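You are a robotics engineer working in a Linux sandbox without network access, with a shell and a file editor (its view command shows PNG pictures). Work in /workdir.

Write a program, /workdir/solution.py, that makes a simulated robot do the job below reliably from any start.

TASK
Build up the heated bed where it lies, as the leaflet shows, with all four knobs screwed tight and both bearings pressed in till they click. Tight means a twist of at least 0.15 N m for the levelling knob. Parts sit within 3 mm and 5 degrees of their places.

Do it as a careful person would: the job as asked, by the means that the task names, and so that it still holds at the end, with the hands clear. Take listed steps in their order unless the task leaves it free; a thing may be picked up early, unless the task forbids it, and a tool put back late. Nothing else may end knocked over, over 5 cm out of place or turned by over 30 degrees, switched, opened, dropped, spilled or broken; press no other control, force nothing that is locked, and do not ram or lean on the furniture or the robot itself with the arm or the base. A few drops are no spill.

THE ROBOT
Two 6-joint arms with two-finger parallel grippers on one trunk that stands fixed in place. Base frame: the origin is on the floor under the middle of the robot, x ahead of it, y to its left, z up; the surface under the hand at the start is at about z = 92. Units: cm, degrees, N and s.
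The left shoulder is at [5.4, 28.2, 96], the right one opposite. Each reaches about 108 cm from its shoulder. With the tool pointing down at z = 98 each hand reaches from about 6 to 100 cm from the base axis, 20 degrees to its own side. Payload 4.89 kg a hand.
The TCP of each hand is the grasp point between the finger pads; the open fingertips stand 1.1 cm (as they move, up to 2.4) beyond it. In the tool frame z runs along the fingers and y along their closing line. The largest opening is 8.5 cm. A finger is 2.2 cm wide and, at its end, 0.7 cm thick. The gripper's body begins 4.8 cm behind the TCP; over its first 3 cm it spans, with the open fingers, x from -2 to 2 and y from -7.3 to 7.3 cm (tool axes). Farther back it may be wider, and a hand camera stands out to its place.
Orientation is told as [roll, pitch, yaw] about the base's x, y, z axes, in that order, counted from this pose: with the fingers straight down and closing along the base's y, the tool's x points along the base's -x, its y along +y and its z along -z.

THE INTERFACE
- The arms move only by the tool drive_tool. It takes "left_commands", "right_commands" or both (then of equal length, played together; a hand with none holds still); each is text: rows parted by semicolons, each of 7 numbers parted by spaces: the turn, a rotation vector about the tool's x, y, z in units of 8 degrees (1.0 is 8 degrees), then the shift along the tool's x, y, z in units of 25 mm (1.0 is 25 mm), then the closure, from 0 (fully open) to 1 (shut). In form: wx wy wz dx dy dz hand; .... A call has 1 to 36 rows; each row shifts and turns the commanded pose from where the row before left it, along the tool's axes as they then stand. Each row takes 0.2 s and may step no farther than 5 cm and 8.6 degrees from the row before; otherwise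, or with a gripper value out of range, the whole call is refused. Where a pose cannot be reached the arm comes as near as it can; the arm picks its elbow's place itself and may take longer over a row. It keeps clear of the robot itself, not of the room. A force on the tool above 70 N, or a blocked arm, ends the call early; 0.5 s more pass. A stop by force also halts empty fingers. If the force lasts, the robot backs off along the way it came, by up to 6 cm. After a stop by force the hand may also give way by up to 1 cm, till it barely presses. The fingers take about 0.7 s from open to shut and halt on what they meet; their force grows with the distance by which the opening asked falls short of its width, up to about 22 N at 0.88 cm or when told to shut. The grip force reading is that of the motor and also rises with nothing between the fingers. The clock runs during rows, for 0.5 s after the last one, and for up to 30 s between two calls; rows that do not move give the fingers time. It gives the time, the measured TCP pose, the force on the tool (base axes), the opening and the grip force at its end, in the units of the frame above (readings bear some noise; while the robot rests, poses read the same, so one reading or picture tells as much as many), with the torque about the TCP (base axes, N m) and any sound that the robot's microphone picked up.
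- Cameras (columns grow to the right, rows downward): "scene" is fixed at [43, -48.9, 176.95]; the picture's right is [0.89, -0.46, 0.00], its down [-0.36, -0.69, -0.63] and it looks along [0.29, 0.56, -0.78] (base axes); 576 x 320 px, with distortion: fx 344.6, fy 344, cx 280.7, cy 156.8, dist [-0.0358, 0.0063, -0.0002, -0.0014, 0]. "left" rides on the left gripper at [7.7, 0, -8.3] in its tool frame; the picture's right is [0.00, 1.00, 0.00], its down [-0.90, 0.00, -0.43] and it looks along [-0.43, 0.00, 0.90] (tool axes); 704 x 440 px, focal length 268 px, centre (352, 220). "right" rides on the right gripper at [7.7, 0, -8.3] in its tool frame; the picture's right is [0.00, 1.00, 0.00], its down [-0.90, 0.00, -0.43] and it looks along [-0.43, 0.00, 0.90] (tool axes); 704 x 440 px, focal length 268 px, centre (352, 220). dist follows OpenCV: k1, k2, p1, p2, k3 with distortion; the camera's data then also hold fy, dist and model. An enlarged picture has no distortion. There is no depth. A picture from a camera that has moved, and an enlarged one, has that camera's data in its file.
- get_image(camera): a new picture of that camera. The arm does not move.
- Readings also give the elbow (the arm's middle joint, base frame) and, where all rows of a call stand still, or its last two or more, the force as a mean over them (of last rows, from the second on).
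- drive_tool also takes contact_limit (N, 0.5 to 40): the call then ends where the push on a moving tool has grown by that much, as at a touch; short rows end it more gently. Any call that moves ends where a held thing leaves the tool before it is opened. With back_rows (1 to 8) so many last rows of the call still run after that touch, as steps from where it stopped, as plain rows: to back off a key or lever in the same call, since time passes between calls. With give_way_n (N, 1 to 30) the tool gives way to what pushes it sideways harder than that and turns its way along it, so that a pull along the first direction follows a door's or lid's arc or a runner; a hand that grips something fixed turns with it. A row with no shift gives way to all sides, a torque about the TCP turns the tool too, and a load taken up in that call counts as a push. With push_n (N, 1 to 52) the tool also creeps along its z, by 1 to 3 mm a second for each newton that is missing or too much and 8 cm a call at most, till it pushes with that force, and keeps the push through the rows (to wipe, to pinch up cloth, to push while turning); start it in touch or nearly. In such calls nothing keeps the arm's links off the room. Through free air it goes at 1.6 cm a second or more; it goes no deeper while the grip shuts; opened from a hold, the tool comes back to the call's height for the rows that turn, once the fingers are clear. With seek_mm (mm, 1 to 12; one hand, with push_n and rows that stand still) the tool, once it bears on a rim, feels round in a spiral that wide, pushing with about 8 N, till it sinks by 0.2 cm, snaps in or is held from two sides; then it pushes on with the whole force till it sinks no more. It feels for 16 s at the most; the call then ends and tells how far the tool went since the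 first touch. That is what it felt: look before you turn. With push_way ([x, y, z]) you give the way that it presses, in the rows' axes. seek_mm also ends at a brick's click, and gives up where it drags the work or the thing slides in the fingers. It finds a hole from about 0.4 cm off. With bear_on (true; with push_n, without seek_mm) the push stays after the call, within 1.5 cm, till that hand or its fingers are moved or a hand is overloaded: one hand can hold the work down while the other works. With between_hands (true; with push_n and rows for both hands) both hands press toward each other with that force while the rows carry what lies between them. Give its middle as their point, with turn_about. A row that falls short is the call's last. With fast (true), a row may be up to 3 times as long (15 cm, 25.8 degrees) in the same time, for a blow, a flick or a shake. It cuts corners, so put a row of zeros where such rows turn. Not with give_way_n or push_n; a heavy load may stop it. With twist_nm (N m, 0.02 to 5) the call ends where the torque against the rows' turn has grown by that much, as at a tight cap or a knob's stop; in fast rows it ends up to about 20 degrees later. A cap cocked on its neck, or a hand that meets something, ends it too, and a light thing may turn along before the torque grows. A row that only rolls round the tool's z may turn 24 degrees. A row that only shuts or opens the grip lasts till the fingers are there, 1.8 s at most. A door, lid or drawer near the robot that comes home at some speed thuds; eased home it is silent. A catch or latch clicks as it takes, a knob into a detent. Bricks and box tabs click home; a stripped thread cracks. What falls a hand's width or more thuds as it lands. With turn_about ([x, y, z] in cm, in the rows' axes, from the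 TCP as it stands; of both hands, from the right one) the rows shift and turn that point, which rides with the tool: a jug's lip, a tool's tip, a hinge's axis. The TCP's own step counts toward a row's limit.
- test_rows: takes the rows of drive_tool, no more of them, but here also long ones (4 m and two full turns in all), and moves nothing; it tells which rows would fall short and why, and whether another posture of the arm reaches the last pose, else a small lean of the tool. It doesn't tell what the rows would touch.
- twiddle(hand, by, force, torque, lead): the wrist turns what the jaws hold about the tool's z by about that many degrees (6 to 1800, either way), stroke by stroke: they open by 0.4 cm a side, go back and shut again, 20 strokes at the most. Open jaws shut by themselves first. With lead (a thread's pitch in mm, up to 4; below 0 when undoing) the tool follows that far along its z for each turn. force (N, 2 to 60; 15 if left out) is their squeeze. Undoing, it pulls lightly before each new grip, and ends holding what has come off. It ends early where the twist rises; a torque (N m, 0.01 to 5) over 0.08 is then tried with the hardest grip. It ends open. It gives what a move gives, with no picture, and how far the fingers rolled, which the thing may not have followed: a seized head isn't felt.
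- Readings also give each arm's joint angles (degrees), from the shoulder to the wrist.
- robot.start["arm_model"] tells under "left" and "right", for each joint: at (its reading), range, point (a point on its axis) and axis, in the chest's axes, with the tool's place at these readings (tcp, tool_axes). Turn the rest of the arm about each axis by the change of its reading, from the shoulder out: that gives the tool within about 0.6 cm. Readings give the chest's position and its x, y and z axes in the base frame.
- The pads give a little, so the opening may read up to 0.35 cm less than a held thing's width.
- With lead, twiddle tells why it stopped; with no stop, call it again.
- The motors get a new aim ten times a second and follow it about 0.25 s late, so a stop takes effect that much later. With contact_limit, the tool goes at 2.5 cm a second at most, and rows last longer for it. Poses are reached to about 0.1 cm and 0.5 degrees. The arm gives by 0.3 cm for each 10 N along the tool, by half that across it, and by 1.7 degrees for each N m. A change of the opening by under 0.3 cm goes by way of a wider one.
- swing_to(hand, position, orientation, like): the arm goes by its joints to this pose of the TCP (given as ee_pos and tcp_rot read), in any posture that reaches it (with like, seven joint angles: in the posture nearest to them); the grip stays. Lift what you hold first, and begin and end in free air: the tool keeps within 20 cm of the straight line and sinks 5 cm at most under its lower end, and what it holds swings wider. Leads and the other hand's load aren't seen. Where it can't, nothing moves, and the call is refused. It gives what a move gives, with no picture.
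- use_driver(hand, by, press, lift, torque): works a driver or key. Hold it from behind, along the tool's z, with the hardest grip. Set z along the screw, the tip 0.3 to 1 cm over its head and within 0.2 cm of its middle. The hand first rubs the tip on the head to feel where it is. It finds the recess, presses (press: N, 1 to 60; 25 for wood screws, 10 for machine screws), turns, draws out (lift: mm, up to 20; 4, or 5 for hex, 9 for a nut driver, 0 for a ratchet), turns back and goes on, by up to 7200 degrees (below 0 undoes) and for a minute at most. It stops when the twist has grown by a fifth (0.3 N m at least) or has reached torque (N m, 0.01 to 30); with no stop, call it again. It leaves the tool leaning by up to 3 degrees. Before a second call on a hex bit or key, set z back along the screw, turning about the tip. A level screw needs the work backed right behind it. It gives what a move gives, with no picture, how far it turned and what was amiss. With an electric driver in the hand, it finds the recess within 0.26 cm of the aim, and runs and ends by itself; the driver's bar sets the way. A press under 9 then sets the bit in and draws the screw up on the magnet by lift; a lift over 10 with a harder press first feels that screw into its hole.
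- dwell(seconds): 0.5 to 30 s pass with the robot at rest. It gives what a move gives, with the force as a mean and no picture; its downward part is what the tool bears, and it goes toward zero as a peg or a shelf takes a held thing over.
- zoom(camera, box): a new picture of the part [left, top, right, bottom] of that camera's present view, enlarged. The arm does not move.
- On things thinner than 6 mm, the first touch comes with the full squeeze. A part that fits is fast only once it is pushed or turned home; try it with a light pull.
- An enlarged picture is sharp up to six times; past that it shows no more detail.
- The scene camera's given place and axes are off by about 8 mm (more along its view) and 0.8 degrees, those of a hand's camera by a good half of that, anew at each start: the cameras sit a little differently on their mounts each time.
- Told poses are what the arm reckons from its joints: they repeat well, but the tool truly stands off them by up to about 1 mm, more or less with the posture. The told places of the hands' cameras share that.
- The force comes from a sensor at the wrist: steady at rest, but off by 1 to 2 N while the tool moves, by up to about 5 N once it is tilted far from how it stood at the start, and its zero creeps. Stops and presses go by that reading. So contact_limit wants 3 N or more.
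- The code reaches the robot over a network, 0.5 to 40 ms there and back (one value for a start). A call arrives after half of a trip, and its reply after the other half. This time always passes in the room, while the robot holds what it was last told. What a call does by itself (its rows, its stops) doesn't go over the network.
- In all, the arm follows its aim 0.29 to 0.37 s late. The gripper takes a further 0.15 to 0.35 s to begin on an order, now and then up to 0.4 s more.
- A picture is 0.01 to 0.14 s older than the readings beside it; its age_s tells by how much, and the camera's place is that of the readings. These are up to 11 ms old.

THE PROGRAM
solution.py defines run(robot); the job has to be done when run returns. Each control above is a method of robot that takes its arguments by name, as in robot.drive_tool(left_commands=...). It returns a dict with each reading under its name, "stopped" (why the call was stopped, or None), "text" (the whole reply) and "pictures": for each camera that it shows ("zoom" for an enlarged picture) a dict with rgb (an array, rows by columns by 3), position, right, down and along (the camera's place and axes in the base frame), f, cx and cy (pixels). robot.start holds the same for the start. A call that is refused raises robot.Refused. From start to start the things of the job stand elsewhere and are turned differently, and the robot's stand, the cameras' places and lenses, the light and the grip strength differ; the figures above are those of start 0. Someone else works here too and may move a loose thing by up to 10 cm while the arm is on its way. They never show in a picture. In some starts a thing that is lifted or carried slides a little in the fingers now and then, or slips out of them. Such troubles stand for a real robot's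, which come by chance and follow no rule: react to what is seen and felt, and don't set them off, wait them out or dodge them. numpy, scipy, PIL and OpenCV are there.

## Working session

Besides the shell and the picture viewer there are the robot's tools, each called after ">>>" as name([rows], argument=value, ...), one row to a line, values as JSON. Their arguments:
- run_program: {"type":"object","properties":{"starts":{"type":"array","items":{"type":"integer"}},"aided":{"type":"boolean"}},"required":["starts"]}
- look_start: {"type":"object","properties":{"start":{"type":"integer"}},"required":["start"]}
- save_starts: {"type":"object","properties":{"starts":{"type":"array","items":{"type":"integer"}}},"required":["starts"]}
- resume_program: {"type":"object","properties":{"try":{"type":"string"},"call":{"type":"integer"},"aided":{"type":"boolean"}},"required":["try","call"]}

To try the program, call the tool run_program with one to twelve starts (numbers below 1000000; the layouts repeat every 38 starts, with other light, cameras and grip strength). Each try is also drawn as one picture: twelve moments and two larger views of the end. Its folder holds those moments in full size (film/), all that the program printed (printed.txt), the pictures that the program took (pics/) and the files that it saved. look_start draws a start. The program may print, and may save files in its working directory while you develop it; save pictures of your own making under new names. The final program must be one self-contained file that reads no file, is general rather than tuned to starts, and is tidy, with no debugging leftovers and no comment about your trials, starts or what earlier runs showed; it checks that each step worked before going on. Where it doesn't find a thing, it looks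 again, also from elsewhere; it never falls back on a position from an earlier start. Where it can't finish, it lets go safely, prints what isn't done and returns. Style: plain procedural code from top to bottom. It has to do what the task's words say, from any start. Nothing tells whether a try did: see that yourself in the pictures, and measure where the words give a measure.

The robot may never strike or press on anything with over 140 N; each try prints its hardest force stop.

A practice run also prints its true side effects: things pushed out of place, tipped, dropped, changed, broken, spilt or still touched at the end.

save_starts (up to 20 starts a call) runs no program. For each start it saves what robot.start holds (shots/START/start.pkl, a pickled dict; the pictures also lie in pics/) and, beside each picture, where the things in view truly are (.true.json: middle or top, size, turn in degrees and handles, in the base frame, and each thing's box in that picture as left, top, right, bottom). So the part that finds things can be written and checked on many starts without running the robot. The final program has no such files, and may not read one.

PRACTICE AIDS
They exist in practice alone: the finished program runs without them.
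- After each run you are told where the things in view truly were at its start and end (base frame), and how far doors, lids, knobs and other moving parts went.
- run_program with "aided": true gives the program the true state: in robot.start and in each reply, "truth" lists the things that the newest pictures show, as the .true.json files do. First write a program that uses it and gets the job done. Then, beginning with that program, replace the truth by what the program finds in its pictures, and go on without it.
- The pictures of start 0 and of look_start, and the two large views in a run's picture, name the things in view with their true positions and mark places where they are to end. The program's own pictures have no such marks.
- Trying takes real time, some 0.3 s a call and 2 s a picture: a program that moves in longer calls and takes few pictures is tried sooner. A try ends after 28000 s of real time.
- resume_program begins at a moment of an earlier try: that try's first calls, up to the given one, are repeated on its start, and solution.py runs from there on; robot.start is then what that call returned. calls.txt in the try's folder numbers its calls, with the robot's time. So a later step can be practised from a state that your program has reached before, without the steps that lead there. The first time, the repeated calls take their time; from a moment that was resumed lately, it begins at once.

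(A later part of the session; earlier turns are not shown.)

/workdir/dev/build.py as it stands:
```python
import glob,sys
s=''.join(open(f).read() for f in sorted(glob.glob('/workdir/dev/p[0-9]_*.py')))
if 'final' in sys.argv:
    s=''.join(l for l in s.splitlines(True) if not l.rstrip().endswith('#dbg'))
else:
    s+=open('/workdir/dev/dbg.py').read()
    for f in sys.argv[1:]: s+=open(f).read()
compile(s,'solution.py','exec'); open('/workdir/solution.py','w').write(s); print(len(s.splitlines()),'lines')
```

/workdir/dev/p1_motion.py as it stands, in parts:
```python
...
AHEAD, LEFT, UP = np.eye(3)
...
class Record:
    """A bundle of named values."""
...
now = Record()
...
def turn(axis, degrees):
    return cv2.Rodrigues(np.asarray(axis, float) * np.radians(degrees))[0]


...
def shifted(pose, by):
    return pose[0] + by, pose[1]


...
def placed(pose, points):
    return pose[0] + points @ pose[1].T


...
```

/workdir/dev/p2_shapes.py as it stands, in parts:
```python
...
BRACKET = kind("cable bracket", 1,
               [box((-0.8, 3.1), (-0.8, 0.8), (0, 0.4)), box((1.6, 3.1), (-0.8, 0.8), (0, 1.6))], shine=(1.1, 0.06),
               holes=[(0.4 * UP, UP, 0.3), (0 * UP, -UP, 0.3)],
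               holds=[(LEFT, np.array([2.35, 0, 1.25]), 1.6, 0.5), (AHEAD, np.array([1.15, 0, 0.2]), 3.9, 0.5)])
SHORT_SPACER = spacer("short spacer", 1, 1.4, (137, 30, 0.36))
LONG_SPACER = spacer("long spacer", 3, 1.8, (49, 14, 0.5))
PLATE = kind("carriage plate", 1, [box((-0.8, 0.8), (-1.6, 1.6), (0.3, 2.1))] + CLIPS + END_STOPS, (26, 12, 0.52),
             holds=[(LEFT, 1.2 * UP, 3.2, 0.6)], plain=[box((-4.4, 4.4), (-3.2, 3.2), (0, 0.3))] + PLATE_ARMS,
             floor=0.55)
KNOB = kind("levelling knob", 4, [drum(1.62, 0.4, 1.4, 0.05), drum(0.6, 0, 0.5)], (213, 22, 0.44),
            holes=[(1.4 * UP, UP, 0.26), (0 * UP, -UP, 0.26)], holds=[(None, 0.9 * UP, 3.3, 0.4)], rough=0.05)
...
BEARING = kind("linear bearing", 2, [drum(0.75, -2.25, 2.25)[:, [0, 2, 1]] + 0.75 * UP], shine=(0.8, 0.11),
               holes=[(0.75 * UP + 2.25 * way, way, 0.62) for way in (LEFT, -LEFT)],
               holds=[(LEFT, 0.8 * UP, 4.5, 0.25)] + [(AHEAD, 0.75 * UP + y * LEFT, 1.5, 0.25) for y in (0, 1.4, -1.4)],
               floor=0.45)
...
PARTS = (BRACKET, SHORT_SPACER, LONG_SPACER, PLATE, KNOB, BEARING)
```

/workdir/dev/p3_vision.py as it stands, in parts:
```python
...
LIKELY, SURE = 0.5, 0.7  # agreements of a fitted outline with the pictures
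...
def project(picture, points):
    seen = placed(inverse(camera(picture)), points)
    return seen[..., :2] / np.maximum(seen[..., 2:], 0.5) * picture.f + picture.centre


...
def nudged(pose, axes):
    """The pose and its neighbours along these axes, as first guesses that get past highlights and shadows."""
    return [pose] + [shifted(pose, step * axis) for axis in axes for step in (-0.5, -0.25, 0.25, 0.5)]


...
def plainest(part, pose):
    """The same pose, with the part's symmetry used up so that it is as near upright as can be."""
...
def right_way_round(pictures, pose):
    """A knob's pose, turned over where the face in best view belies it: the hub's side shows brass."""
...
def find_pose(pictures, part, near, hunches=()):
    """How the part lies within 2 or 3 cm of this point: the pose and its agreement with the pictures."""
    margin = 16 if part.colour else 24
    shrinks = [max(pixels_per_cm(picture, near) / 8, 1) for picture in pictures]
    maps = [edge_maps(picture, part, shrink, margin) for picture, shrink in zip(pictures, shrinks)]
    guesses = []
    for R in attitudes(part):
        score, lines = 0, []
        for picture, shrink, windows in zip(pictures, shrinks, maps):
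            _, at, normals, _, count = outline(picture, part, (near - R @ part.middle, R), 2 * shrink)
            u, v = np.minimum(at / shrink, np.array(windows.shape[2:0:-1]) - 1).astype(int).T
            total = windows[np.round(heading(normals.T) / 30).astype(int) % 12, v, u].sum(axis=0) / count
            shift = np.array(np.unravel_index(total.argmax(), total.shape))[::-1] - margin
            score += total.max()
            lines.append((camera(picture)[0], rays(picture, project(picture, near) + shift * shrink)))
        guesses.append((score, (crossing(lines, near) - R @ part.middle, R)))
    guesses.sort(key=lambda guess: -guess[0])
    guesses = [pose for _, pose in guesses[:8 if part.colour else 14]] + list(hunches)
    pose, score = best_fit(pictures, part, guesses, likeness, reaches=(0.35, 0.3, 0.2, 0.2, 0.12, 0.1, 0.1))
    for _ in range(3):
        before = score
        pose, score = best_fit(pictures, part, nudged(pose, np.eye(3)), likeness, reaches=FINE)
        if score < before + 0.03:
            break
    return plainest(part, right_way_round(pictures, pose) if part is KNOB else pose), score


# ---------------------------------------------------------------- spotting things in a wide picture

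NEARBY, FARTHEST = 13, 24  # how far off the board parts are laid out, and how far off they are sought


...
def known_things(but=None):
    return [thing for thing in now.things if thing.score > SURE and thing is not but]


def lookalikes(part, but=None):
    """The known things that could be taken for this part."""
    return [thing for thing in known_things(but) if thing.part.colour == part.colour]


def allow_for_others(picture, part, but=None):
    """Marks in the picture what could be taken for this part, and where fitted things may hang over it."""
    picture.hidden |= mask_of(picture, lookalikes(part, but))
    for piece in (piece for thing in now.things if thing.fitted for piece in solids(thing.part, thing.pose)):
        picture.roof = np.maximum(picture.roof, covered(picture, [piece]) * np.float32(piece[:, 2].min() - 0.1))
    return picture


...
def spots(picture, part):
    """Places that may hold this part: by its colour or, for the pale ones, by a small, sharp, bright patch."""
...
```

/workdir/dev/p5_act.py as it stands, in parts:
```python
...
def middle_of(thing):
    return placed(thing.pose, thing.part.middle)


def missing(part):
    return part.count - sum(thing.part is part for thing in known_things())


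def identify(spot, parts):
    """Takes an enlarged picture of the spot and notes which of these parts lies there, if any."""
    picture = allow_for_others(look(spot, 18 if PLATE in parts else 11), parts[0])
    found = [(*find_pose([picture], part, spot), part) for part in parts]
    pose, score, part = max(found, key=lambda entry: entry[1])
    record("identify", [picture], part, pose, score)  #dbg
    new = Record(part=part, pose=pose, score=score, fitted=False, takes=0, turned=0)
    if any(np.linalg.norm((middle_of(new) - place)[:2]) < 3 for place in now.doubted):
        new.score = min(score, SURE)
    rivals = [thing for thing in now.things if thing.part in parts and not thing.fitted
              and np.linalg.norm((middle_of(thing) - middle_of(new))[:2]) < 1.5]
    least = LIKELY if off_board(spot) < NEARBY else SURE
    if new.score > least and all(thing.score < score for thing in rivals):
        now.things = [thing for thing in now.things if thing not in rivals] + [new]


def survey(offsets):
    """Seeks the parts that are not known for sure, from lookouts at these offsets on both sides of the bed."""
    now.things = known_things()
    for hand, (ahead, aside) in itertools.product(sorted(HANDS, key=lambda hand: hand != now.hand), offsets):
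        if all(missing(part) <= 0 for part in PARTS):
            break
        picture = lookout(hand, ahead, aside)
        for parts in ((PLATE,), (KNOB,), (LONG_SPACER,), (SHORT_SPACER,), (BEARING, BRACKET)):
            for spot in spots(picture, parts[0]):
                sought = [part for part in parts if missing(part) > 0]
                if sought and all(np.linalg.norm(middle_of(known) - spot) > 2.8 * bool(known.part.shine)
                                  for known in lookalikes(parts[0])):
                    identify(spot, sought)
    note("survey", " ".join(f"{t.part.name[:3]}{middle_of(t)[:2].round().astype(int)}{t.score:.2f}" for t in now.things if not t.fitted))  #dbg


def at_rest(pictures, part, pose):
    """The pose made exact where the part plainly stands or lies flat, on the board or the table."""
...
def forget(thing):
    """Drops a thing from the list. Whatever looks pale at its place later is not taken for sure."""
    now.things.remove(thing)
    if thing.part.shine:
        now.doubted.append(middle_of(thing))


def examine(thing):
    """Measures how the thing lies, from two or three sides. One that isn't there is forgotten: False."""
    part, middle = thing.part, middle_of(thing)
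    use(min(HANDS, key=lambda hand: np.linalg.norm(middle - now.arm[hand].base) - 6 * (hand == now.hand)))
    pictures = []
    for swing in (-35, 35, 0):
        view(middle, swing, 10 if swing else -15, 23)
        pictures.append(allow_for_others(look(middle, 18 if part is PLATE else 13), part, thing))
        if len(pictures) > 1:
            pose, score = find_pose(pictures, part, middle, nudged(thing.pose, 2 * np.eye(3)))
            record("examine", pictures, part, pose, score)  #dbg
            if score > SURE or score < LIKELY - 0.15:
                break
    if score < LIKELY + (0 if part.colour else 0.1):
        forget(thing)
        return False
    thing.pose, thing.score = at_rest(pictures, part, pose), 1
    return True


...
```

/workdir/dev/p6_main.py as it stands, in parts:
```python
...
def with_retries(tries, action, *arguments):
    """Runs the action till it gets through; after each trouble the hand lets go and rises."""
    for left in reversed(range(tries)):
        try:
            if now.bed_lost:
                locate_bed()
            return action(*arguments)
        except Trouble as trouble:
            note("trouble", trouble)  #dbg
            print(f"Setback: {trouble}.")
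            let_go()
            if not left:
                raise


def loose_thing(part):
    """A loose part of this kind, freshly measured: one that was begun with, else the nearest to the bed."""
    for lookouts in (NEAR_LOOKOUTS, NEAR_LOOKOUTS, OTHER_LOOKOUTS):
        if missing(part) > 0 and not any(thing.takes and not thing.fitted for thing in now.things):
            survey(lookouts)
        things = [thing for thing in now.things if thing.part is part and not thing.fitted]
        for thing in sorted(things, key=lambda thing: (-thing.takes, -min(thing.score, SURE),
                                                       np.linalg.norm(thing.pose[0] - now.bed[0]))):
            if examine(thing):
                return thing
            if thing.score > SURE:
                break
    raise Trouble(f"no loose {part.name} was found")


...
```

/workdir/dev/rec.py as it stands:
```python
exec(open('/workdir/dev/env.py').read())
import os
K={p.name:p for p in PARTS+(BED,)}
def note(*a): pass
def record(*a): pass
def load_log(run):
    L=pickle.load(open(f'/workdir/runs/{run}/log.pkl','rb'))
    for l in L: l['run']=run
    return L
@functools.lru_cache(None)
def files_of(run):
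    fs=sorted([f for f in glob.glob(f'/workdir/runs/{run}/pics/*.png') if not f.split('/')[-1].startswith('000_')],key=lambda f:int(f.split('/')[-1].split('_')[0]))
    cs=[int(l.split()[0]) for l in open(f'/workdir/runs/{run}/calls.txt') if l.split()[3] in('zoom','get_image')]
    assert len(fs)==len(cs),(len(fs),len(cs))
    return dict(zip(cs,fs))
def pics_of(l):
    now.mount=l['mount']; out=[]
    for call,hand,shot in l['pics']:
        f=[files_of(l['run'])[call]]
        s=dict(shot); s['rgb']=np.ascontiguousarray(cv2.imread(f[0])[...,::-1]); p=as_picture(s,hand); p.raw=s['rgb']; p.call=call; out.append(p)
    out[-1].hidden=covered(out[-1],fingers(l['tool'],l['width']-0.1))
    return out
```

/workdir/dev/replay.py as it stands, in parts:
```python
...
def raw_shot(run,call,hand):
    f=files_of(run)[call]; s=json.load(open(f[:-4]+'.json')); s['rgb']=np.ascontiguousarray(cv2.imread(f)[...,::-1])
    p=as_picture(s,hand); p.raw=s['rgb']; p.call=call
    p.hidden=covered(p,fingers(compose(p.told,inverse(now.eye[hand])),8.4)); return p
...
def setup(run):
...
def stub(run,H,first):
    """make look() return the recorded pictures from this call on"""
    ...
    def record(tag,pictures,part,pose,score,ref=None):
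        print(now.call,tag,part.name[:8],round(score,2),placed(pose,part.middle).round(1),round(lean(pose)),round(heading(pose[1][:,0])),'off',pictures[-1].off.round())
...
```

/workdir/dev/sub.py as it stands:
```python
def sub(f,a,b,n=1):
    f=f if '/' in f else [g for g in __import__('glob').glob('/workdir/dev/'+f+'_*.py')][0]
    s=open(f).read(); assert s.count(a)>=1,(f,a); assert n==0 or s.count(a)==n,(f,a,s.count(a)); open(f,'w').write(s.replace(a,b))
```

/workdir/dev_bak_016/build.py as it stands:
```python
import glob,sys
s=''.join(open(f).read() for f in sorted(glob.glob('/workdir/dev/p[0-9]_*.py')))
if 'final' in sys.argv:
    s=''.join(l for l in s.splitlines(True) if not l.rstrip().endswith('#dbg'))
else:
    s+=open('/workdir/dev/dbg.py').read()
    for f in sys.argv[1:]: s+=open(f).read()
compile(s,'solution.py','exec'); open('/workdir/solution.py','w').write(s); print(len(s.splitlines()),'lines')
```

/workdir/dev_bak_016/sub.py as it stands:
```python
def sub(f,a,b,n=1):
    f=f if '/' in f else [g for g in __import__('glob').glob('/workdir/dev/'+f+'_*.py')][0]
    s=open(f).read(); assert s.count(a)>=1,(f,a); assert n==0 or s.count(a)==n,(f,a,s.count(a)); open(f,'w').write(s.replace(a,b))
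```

View /workdir/tmp_a.png

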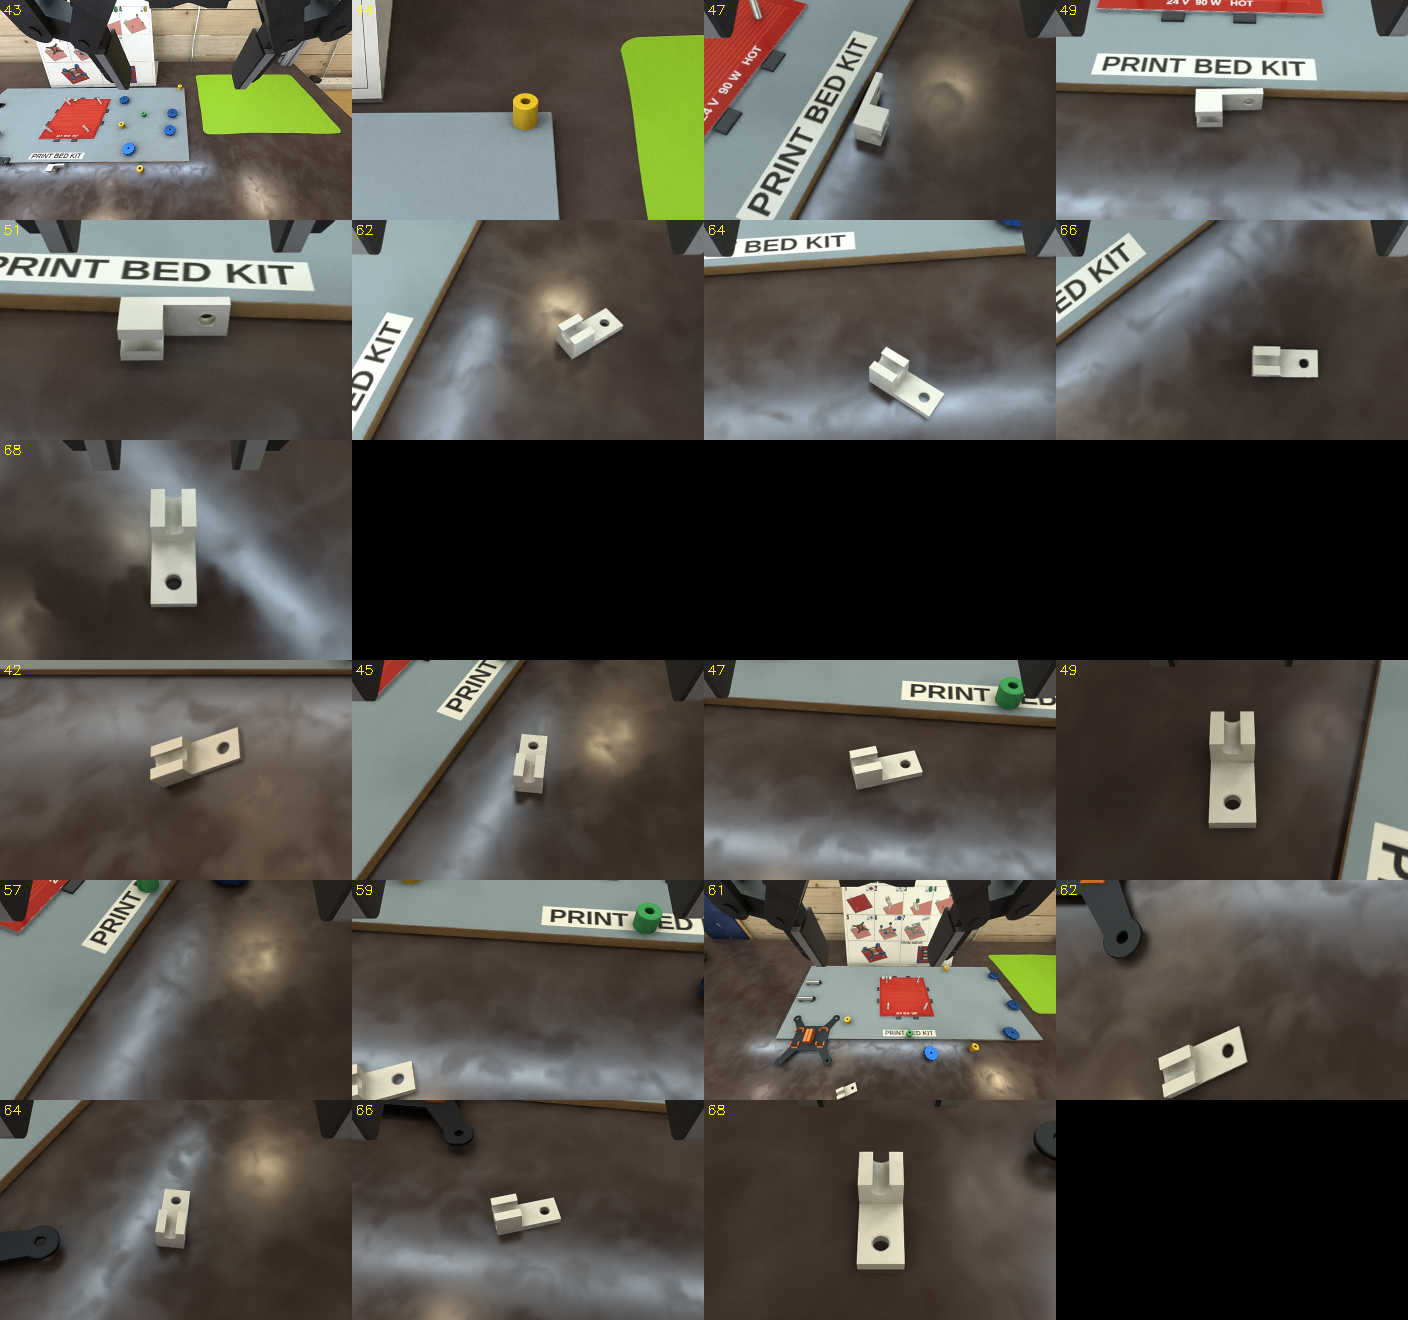

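```bash
cd /workdir; cp -r dev dev_bak_019; python - <<'E'
exec(open('dev/sub.py').read())
sub('p3','''    return plainest(part, right_way_round(pictures, pose) if part is KNOB else pose), score
''','''    return plainest(part, right_way_round(pictures, pose) if part is KNOB else pose), score


def best_match(pictures, parts, near, hunches=()):
    """Which of these parts lies near this point: its pose, its agreement with the pictures and the part."""
    return max(((*find_pose(pictures, part, near, hunches), part) for part in parts), key=lambda entry: entry[1])
''')
sub('p5','''def identify(spot, parts):
    """Takes an enlarged picture of the spot and notes which of these parts lies there, if any."""
    picture = allow_for_others(look(spot, 18 if PLATE in parts else 11), parts[0])
    found = [(*find_pose([picture], part, spot), part) for part in parts]
    pose, score, part = max(found, key=lambda entry: entry[1])
    record("identify", [picture], part, pose, score)  #dbg
    new = Record(part=part, pose=pose, score=score, fitted=False, takes=0, turned=0)
''','''def kinds_like(part):
    """The kinds of part with this one's colour that are still to be fitted."""
    return [other for other in PARTS if other.colour == part.colour
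            and other.count > sum(thing.fitted and thing.part is other for thing in now.things)]


def identify(spot, parts):
    """Notes which of these parts lies at the spot, if any, by an enlarged picture that is centred on it."""
    for _ in range(3):
        picture = allow_for_others(look(spot, 18 if PLATE in parts else 11), parts[0])
        pose, score, part = best_match([picture], parts, spot)
        record("identify", [picture], part, pose, score)  #dbg
        off_centre = (placed(pose, part.middle) - spot) * (1, 1, 0)
        if score < LIKELY - 0.15 or np.linalg.norm(off_centre) < 1.8:
            break
        spot = spot + off_centre
    new = Record(part=part, pose=pose, score=score, fitted=False, takes=0, turned=0)
''')
sub('p5','''        for parts in ((PLATE,), (KNOB,), (LONG_SPACER,), (SHORT_SPACER,), (BEARING, BRACKET)):
            for spot in spots(picture, parts[0]):
                sought = [part for part in parts if missing(part) > 0]
                if sought and all(np.linalg.norm(middle_of(known) - spot) > 2.8 * bool(known.part.shine)
                                  for known in lookalikes(parts[0])):
                    identify(spot, sought)
''','''        for part in (PLATE, KNOB, LONG_SPACER, SHORT_SPACER, BEARING):
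            for spot in spots(picture, part):
                taken = part.shine and any(np.linalg.norm(middle_of(known) - spot) < 2.8 for known in lookalikes(part))
                if not taken and any(missing(other) > 0 for other in kinds_like(part)):
                    identify(spot, kinds_like(part))
''')
sub('p5','''    """Measures how the thing lies, from two or three sides. One that isn't there is forgotten: False."""''',
'''    """Measures what the thing is and how it lies, from two or three sides. One that isn't there is forgotten.
    True if it is what it was taken for."""''')
sub('p5','''            pose, score = find_pose(pictures, part, middle, nudged(thing.pose, 2 * np.eye(3)))
            record("examine", pictures, part, pose, score)  #dbg
            if score > SURE or score < LIKELY - 0.15:
                break
    if score < LIKELY + (0 if part.colour else 0.1):
        forget(thing)
        return False
    thing.pose, thing.score = at_rest(pictures, part, pose), 1
    return True
''','''            pose, score, seen = best_match(pictures, kinds_like(part), middle, nudged(thing.pose, 2 * np.eye(3)))
            record("examine", pictures, seen, pose, score)  #dbg
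            off_centre = placed(pose, seen.middle) - middle
            if score < LIKELY - 0.15 or (score > SURE and np.linalg.norm(off_centre) < 2):
                break
            middle = middle + off_centre
    if score < LIKELY + (0 if part.colour else 0.1):
        forget(thing)
        return False
    thing.part, thing.pose, thing.score = seen, at_rest(pictures, seen, pose), 1
    return seen is part
''')
sub('p6','''    """Runs the action till it gets through; after each trouble the hand lets go and rises."""
    for left in reversed(range(tries)):''','''    """Runs the action till it gets through. After each trouble the hand lets go and rises;
    after every third, the loose things are sought afresh."""
    for count in range(1, tries + 1):''')
sub('p6','''            if not left:
                raise
''','''            if count == tries:
                raise
            if count % 3 == 0:
                now.things, now.doubted = [thing for thing in now.things if thing.fitted], []
''')
sub('p6','''            survey(lookouts)
''','''            survey(lookouts)
        for other in lookalikes(part):
            if other.part is not part and other.score < 1:
                examine(other)
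''')
E
python dev/build.py; cat > /tmp/t5.py <<'E'
exec(open('/workdir/dev/replay.py').read())
run='019_start125'; H=setup(run); stub(run,H,29)
# stand-in zoom: cut the wanted view out of the nearest recorded zoom of the same lookout
def pick(point,cs):
    best=None
    for c in cs:
        p=raw_shot(run,c,H[c]); p.off=project(p,point)-np.array(p.rgb.shape[1::-1])/2
        if best is None or np.linalg.norm(p.off)<np.linalg.norm(best.off): best=p
    now.call=best.call; return best
for w,cs in ((29,range(39,47)),(48,range(49,59)),(61,range(62,70))):
    now.things=[]; now.hand=H[w]; print('lookout',w)
    look=lambda point,size: pick(point,cs)
    for spot in spots(raw_shot(run,w,H[w]),BEARING)[:5]:
        if not any(np.linalg.norm(middle_of(k)-spot)<2.8 for k in lookalikes(BEARING)): print('spot',spot.round(1)); identify(spot,kinds_like(BEARING))
    print([(t.part.name,middle_of(t).round(1).tolist(),round(t.score,2)) for t in now.things])
# a false bearing on the bracket is put right by two views
now.things=[Record(part=BEARING,pose=(np.array([57.5,-1.8,93.05]),turn(UP,70)),score=.75,fitted=False,takes=0)]
stub(run,H,98); print(examine(now.things[0]),[(t.part.name,middle_of(t).round(1).tolist(),round(t.score,2)) for t in now.things])
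for first,at in ((71,(55,-.4)),(154,(56,-1)),(178,(55.5,-3)),(381,(55.5,0))):
    now.things=[Record(part=BRACKET,pose=(np.array([*at,92.9]),turn(UP,70)),score=.6,fitted=False,takes=0)]; now.things[0].pose=shifted(now.things[0].pose,np.r_[at,93.6]-middle_of(now.things[0]))
    stub(run,H,first); print(examine(now.things[0]),[(t.part.name,middle_of(t).round(1).tolist(),round(t.score,2)) for t in now.things])
E
python /tmp/t5.py
```

```text
1736 lines
lookout 29
spot [61.8 -2.2 93.5]
39 identify linear b 0.51 [60.4 -0.8 93.6] 1 140 off [8. 9.]
41 identify cable br 0.83 [57.8 -1.8 93.8] 1 -25 off [-74. -36.]
39 identify cable br 0.83 [57.8 -1.8 93.8] 1 -25 off [  43. -142.]
spot [67.4 29.8 93.5]
40 identify linear b 0.82 [67.  30.9 93.7] 1 -1 off [4. 6.]
spot [61.6  1.4 93.5]
41 identify linear b 0.56 [60.4  0.7 93.2] 1 179 off [6. 9.]
spot [74.2 29.6 93.5]
42 identify linear b 0.81 [73.8 30.7 93.9] 1 -1 off [4. 8.]
spot [79.2  0.2 93.5]
45 identify linear b 0.3 [77.8  0.9 93.2] 5 22 off [50. 51.]
[('cable bracket', [57.8, -1.8, 93.8], 0.83), ('linear bearing', [67.0, 30.9, 93.7], 0.82), ('linear bearing', [60.4, 0.7, 93.2], 0.56), ('linear bearing', [73.8, 30.7, 93.9], 0.81)]
lookout 48
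spot [51.  -4.4 93.5]
50 identify linear b 0.36 [53.1 -3.5 95. ] 12 5 off [ 133. -227.]
50 identify cable br 0.53 [54.5 -3.2 95.1] 34 103 off [ 122. -133.]
spot [61.6 -0.2 93.5]
49 identify cable br 0.85 [59.2 -1.9 92.5] 152 62 off [-3.  7.]
49 identify cable br 0.9 [57.7 -1.9 93.9] 2 -25 off [-19. -81.]
spot [58.  12.4 93.5]
58 identify linear b 0.36 [56.9 14.1 92.6] 7 103 off [209.  62.]
58 identify linear b 0.37 [57.1 14.2 91.9] 13 108 off [311.  19.]
spot [79.4  0.  93.5]
51 identify linear b 0.43 [79.4  1.1 95.5] 1 180 off [-51.  53.]
[('cable bracket', [54.5, -3.2, 95.1], 0.53), ('cable bracket', [57.7, -1.9, 93.9], 0.9)]
lookout 61
spot [61.6 -2.  93.5]
68 identify cable br 0.93 [57.7 -1.5 94.3] 3 -26 off [57. 18.]
69 identify cable br 0.93 [57.6 -1.5 94.6] 5 -26 off [-124.   21.]
spot [ 59.8 -28.2  93.5]
68 identify cable br 0.0 [ 56.8 -29.3  93.3] 0 0 off [-1025.   -47.]
spot [67.4 29.6 93.5]
64 identify linear b 0.87 [66.9 30.8 93.9] 2 179 off [ -57. -158.]
spot [67.4 33.6 93.5]
64 identify linear b 0.4 [69.9 32.7 94.6] 21 73 off [  93. -158.]
64 identify cable br 0.75 [73.4 30.8 94.2] 141 -74 off [ 27. -86.]
63 identify linear b 0.85 [73.9 30.9 93.8] 2 -1 off [ 60. -16.]
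spot [51.  -3.8 93.5]
69 identify linear b 0.44 [54.1 -4.2 94.4] 7 177 off [-276. -259.]
69 identify cable br 0.67 [55.8 -1.3 93.7] 36 -99 off [-263. -119.]
69 identify cable br 0.73 [55.2 -3.5 94.2] 88 90 off [-129.  -53.]
[('cable bracket', [57.6, -1.5, 94.6], 0.93), ('linear bearing', [66.9, 30.8, 93.9], 0.87), ('linear bearing', [73.9, 30.9, 93.8], 0.85), ('cable bracket', [55.2, -3.5, 94.2], 0.73)]
100 examine cable br 0.8 [58.  -1.6 93.8] 1 -25 off [12. -6.]
False [('cable bracket', [58.0, -1.6, 93.7], 1)]
73 examine cable br 0.45 [59.  -1.8 88.5] 33 73 off [-33. -19.]
75 examine linear b 0.43 [58.1 -1.8 93.3] 0 62 off [25. 89.]
False []
156 examine cable br 0.82 [57.9 -1.8 93.7] 1 -25 off [-2. 12.]
158 examine cable br 0.82 [57.9 -1.7 93.7] 1 -25 off [-54.  47.]
True [('cable bracket', [57.9, -1.7, 93.7], 1)]
180 examine cable br 0.84 [57.9 -1.8 93.8] 1 -25 off [-16. -11.]
182 examine cable br 0.84 [57.9 -1.8 93.8] 0 -25 off [-24.  97.]
True [('cable bracket', [57.9, -1.8, 93.7], 1)]
383 examine cable br 0.84 [57.9 -1.8 93.8] 1 -25 off [10. -1.]
385 examine cable br 0.83 [57.9 -1.8 93.8] 1 -25 off [-98.  14.]
True [('cable bracket', [57.9, -1.8, 93.7], 1)]
```

```bash
cd /workdir; python - <<'E'
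exec(open('dev/sub.py').read())
sub('p6','''        for other in lookalikes(part):
            if other.part is not part and other.score < 1:
                examine(other)
''','')
sub('p5','''    """Seeks the parts that are not known for sure, from lookouts at these offsets on both sides of the bed."""''',
'''    """Seeks the parts that are not known for sure, from lookouts at these offsets on both sides of the bed.
    Pale ones are easily mistaken in a single view, so these are then examined, the most doubtful first."""''')
sub('p5','''                    identify(spot, kinds_like(part))
''','''                    identify(spot, kinds_like(part))
    for thing in sorted(known_things(), key=lambda thing: thing.score):
        if thing.part.shine and thing.score < 1:
            examine(thing)
''')
E
python dev/build.py; cat dev/x_drop2.py; cat dev/x_drop.py
```

```text
1737 lines

_put_on = put_on
DROPS = dict(rng=None, at=-1, n=0)
def put_on(plan):
    if DROPS["rng"] is None: DROPS["rng"] = np.random.default_rng(int(now.whole["left"].rgb.sum()))
    rng = DROPS["rng"]; done = sum(t.fitted for t in now.things); part = now.held.part
    if DROPS["at"] != done: DROPS["at"], DROPS["n"] = done, 0
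    DROPS["n"] += 1
    if DROPS["n"] == 1 and rng.random() < {PLATE: 0.3, BEARING: 0.9, BRACKET: 0.5, KNOB: 0.4}.get(part, 0.15):
        while True:
            xy = np.array([rng.uniform(-10, 14), rng.uniform(-11, 11), 0])
            if abs(xy[0]) > 4.5 or abs(xy[1]) > 3.5: break
        if part is PLATE: xy[0] = min(xy[0], 3)
        at = placed(now.bed, xy) + (4.2 if done > 4 or part is PLATE else 3.6) * UP
        goal = within_reach(now.hand, compose((at, plan.pose[1]), now.grip), 1)
        travel(shifted(goal, lift_needed([goal], now.width + 2.5, 0.3)[0] * UP))
        drive(now.hand, line(now.aim[now.hand], np.r_[rng.normal(size=2), 0.3], 0.5), now.width + 2.5); hold_still(now.hand, 1, 0)
        note("INJECTED drop", part.name, "bed xy", compose(inverse(now.bed), held_pose())[0]); print("drop", part.name[:8], compose(inverse(now.bed), held_pose())[0].round())
        still_held()
    _put_on(plan)
def screw_down(knob):
    knob.pose = shifted(knob.pose, 0.45 * UP)
_note = note
def note(*a):
    _note(*a)
    if a[0] == "drag": print("drag", bool(a[1]))

_go = go
DROPS = dict(rng=None, at=-1)
def go(poses, width=None, **options):
    if DROPS["rng"] is None: DROPS["rng"] = np.random.default_rng(int(now.whole["left"].rgb.sum()))
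    rng = DROPS["rng"]; done = sum(t.fitted for t in now.things)
    import inspect
    if now.held and inspect.stack()[2].function == "put_on" and len(poses) > 8 and DROPS["at"] != done:
        DROPS["at"] = done
        if rng.random() < {PLATE: 0.45, BEARING: 0.45, BRACKET: 0.4}.get(now.held.part, 0.3):
            k = int(rng.integers(max(1, len(poses) // 2 - 4), len(poses) - 5))
            _go(poses[:k]); drive(now.hand, poses[k:k + 3], now.width + 2.5); hold_still(now.hand, 1, 0)
            note("INJECTED drop", now.held.part.name, "bed xy", compose(inverse(now.bed), held_pose())[0]); print("drop", now.held.part.name[:8], compose(inverse(now.bed), held_pose())[0].round())
            still_held()
    _go(poses, width, **options)
```

```bash
cd /workdir; python dev/build.py dev/x_drop2.py
```

```text
1763 lines
```

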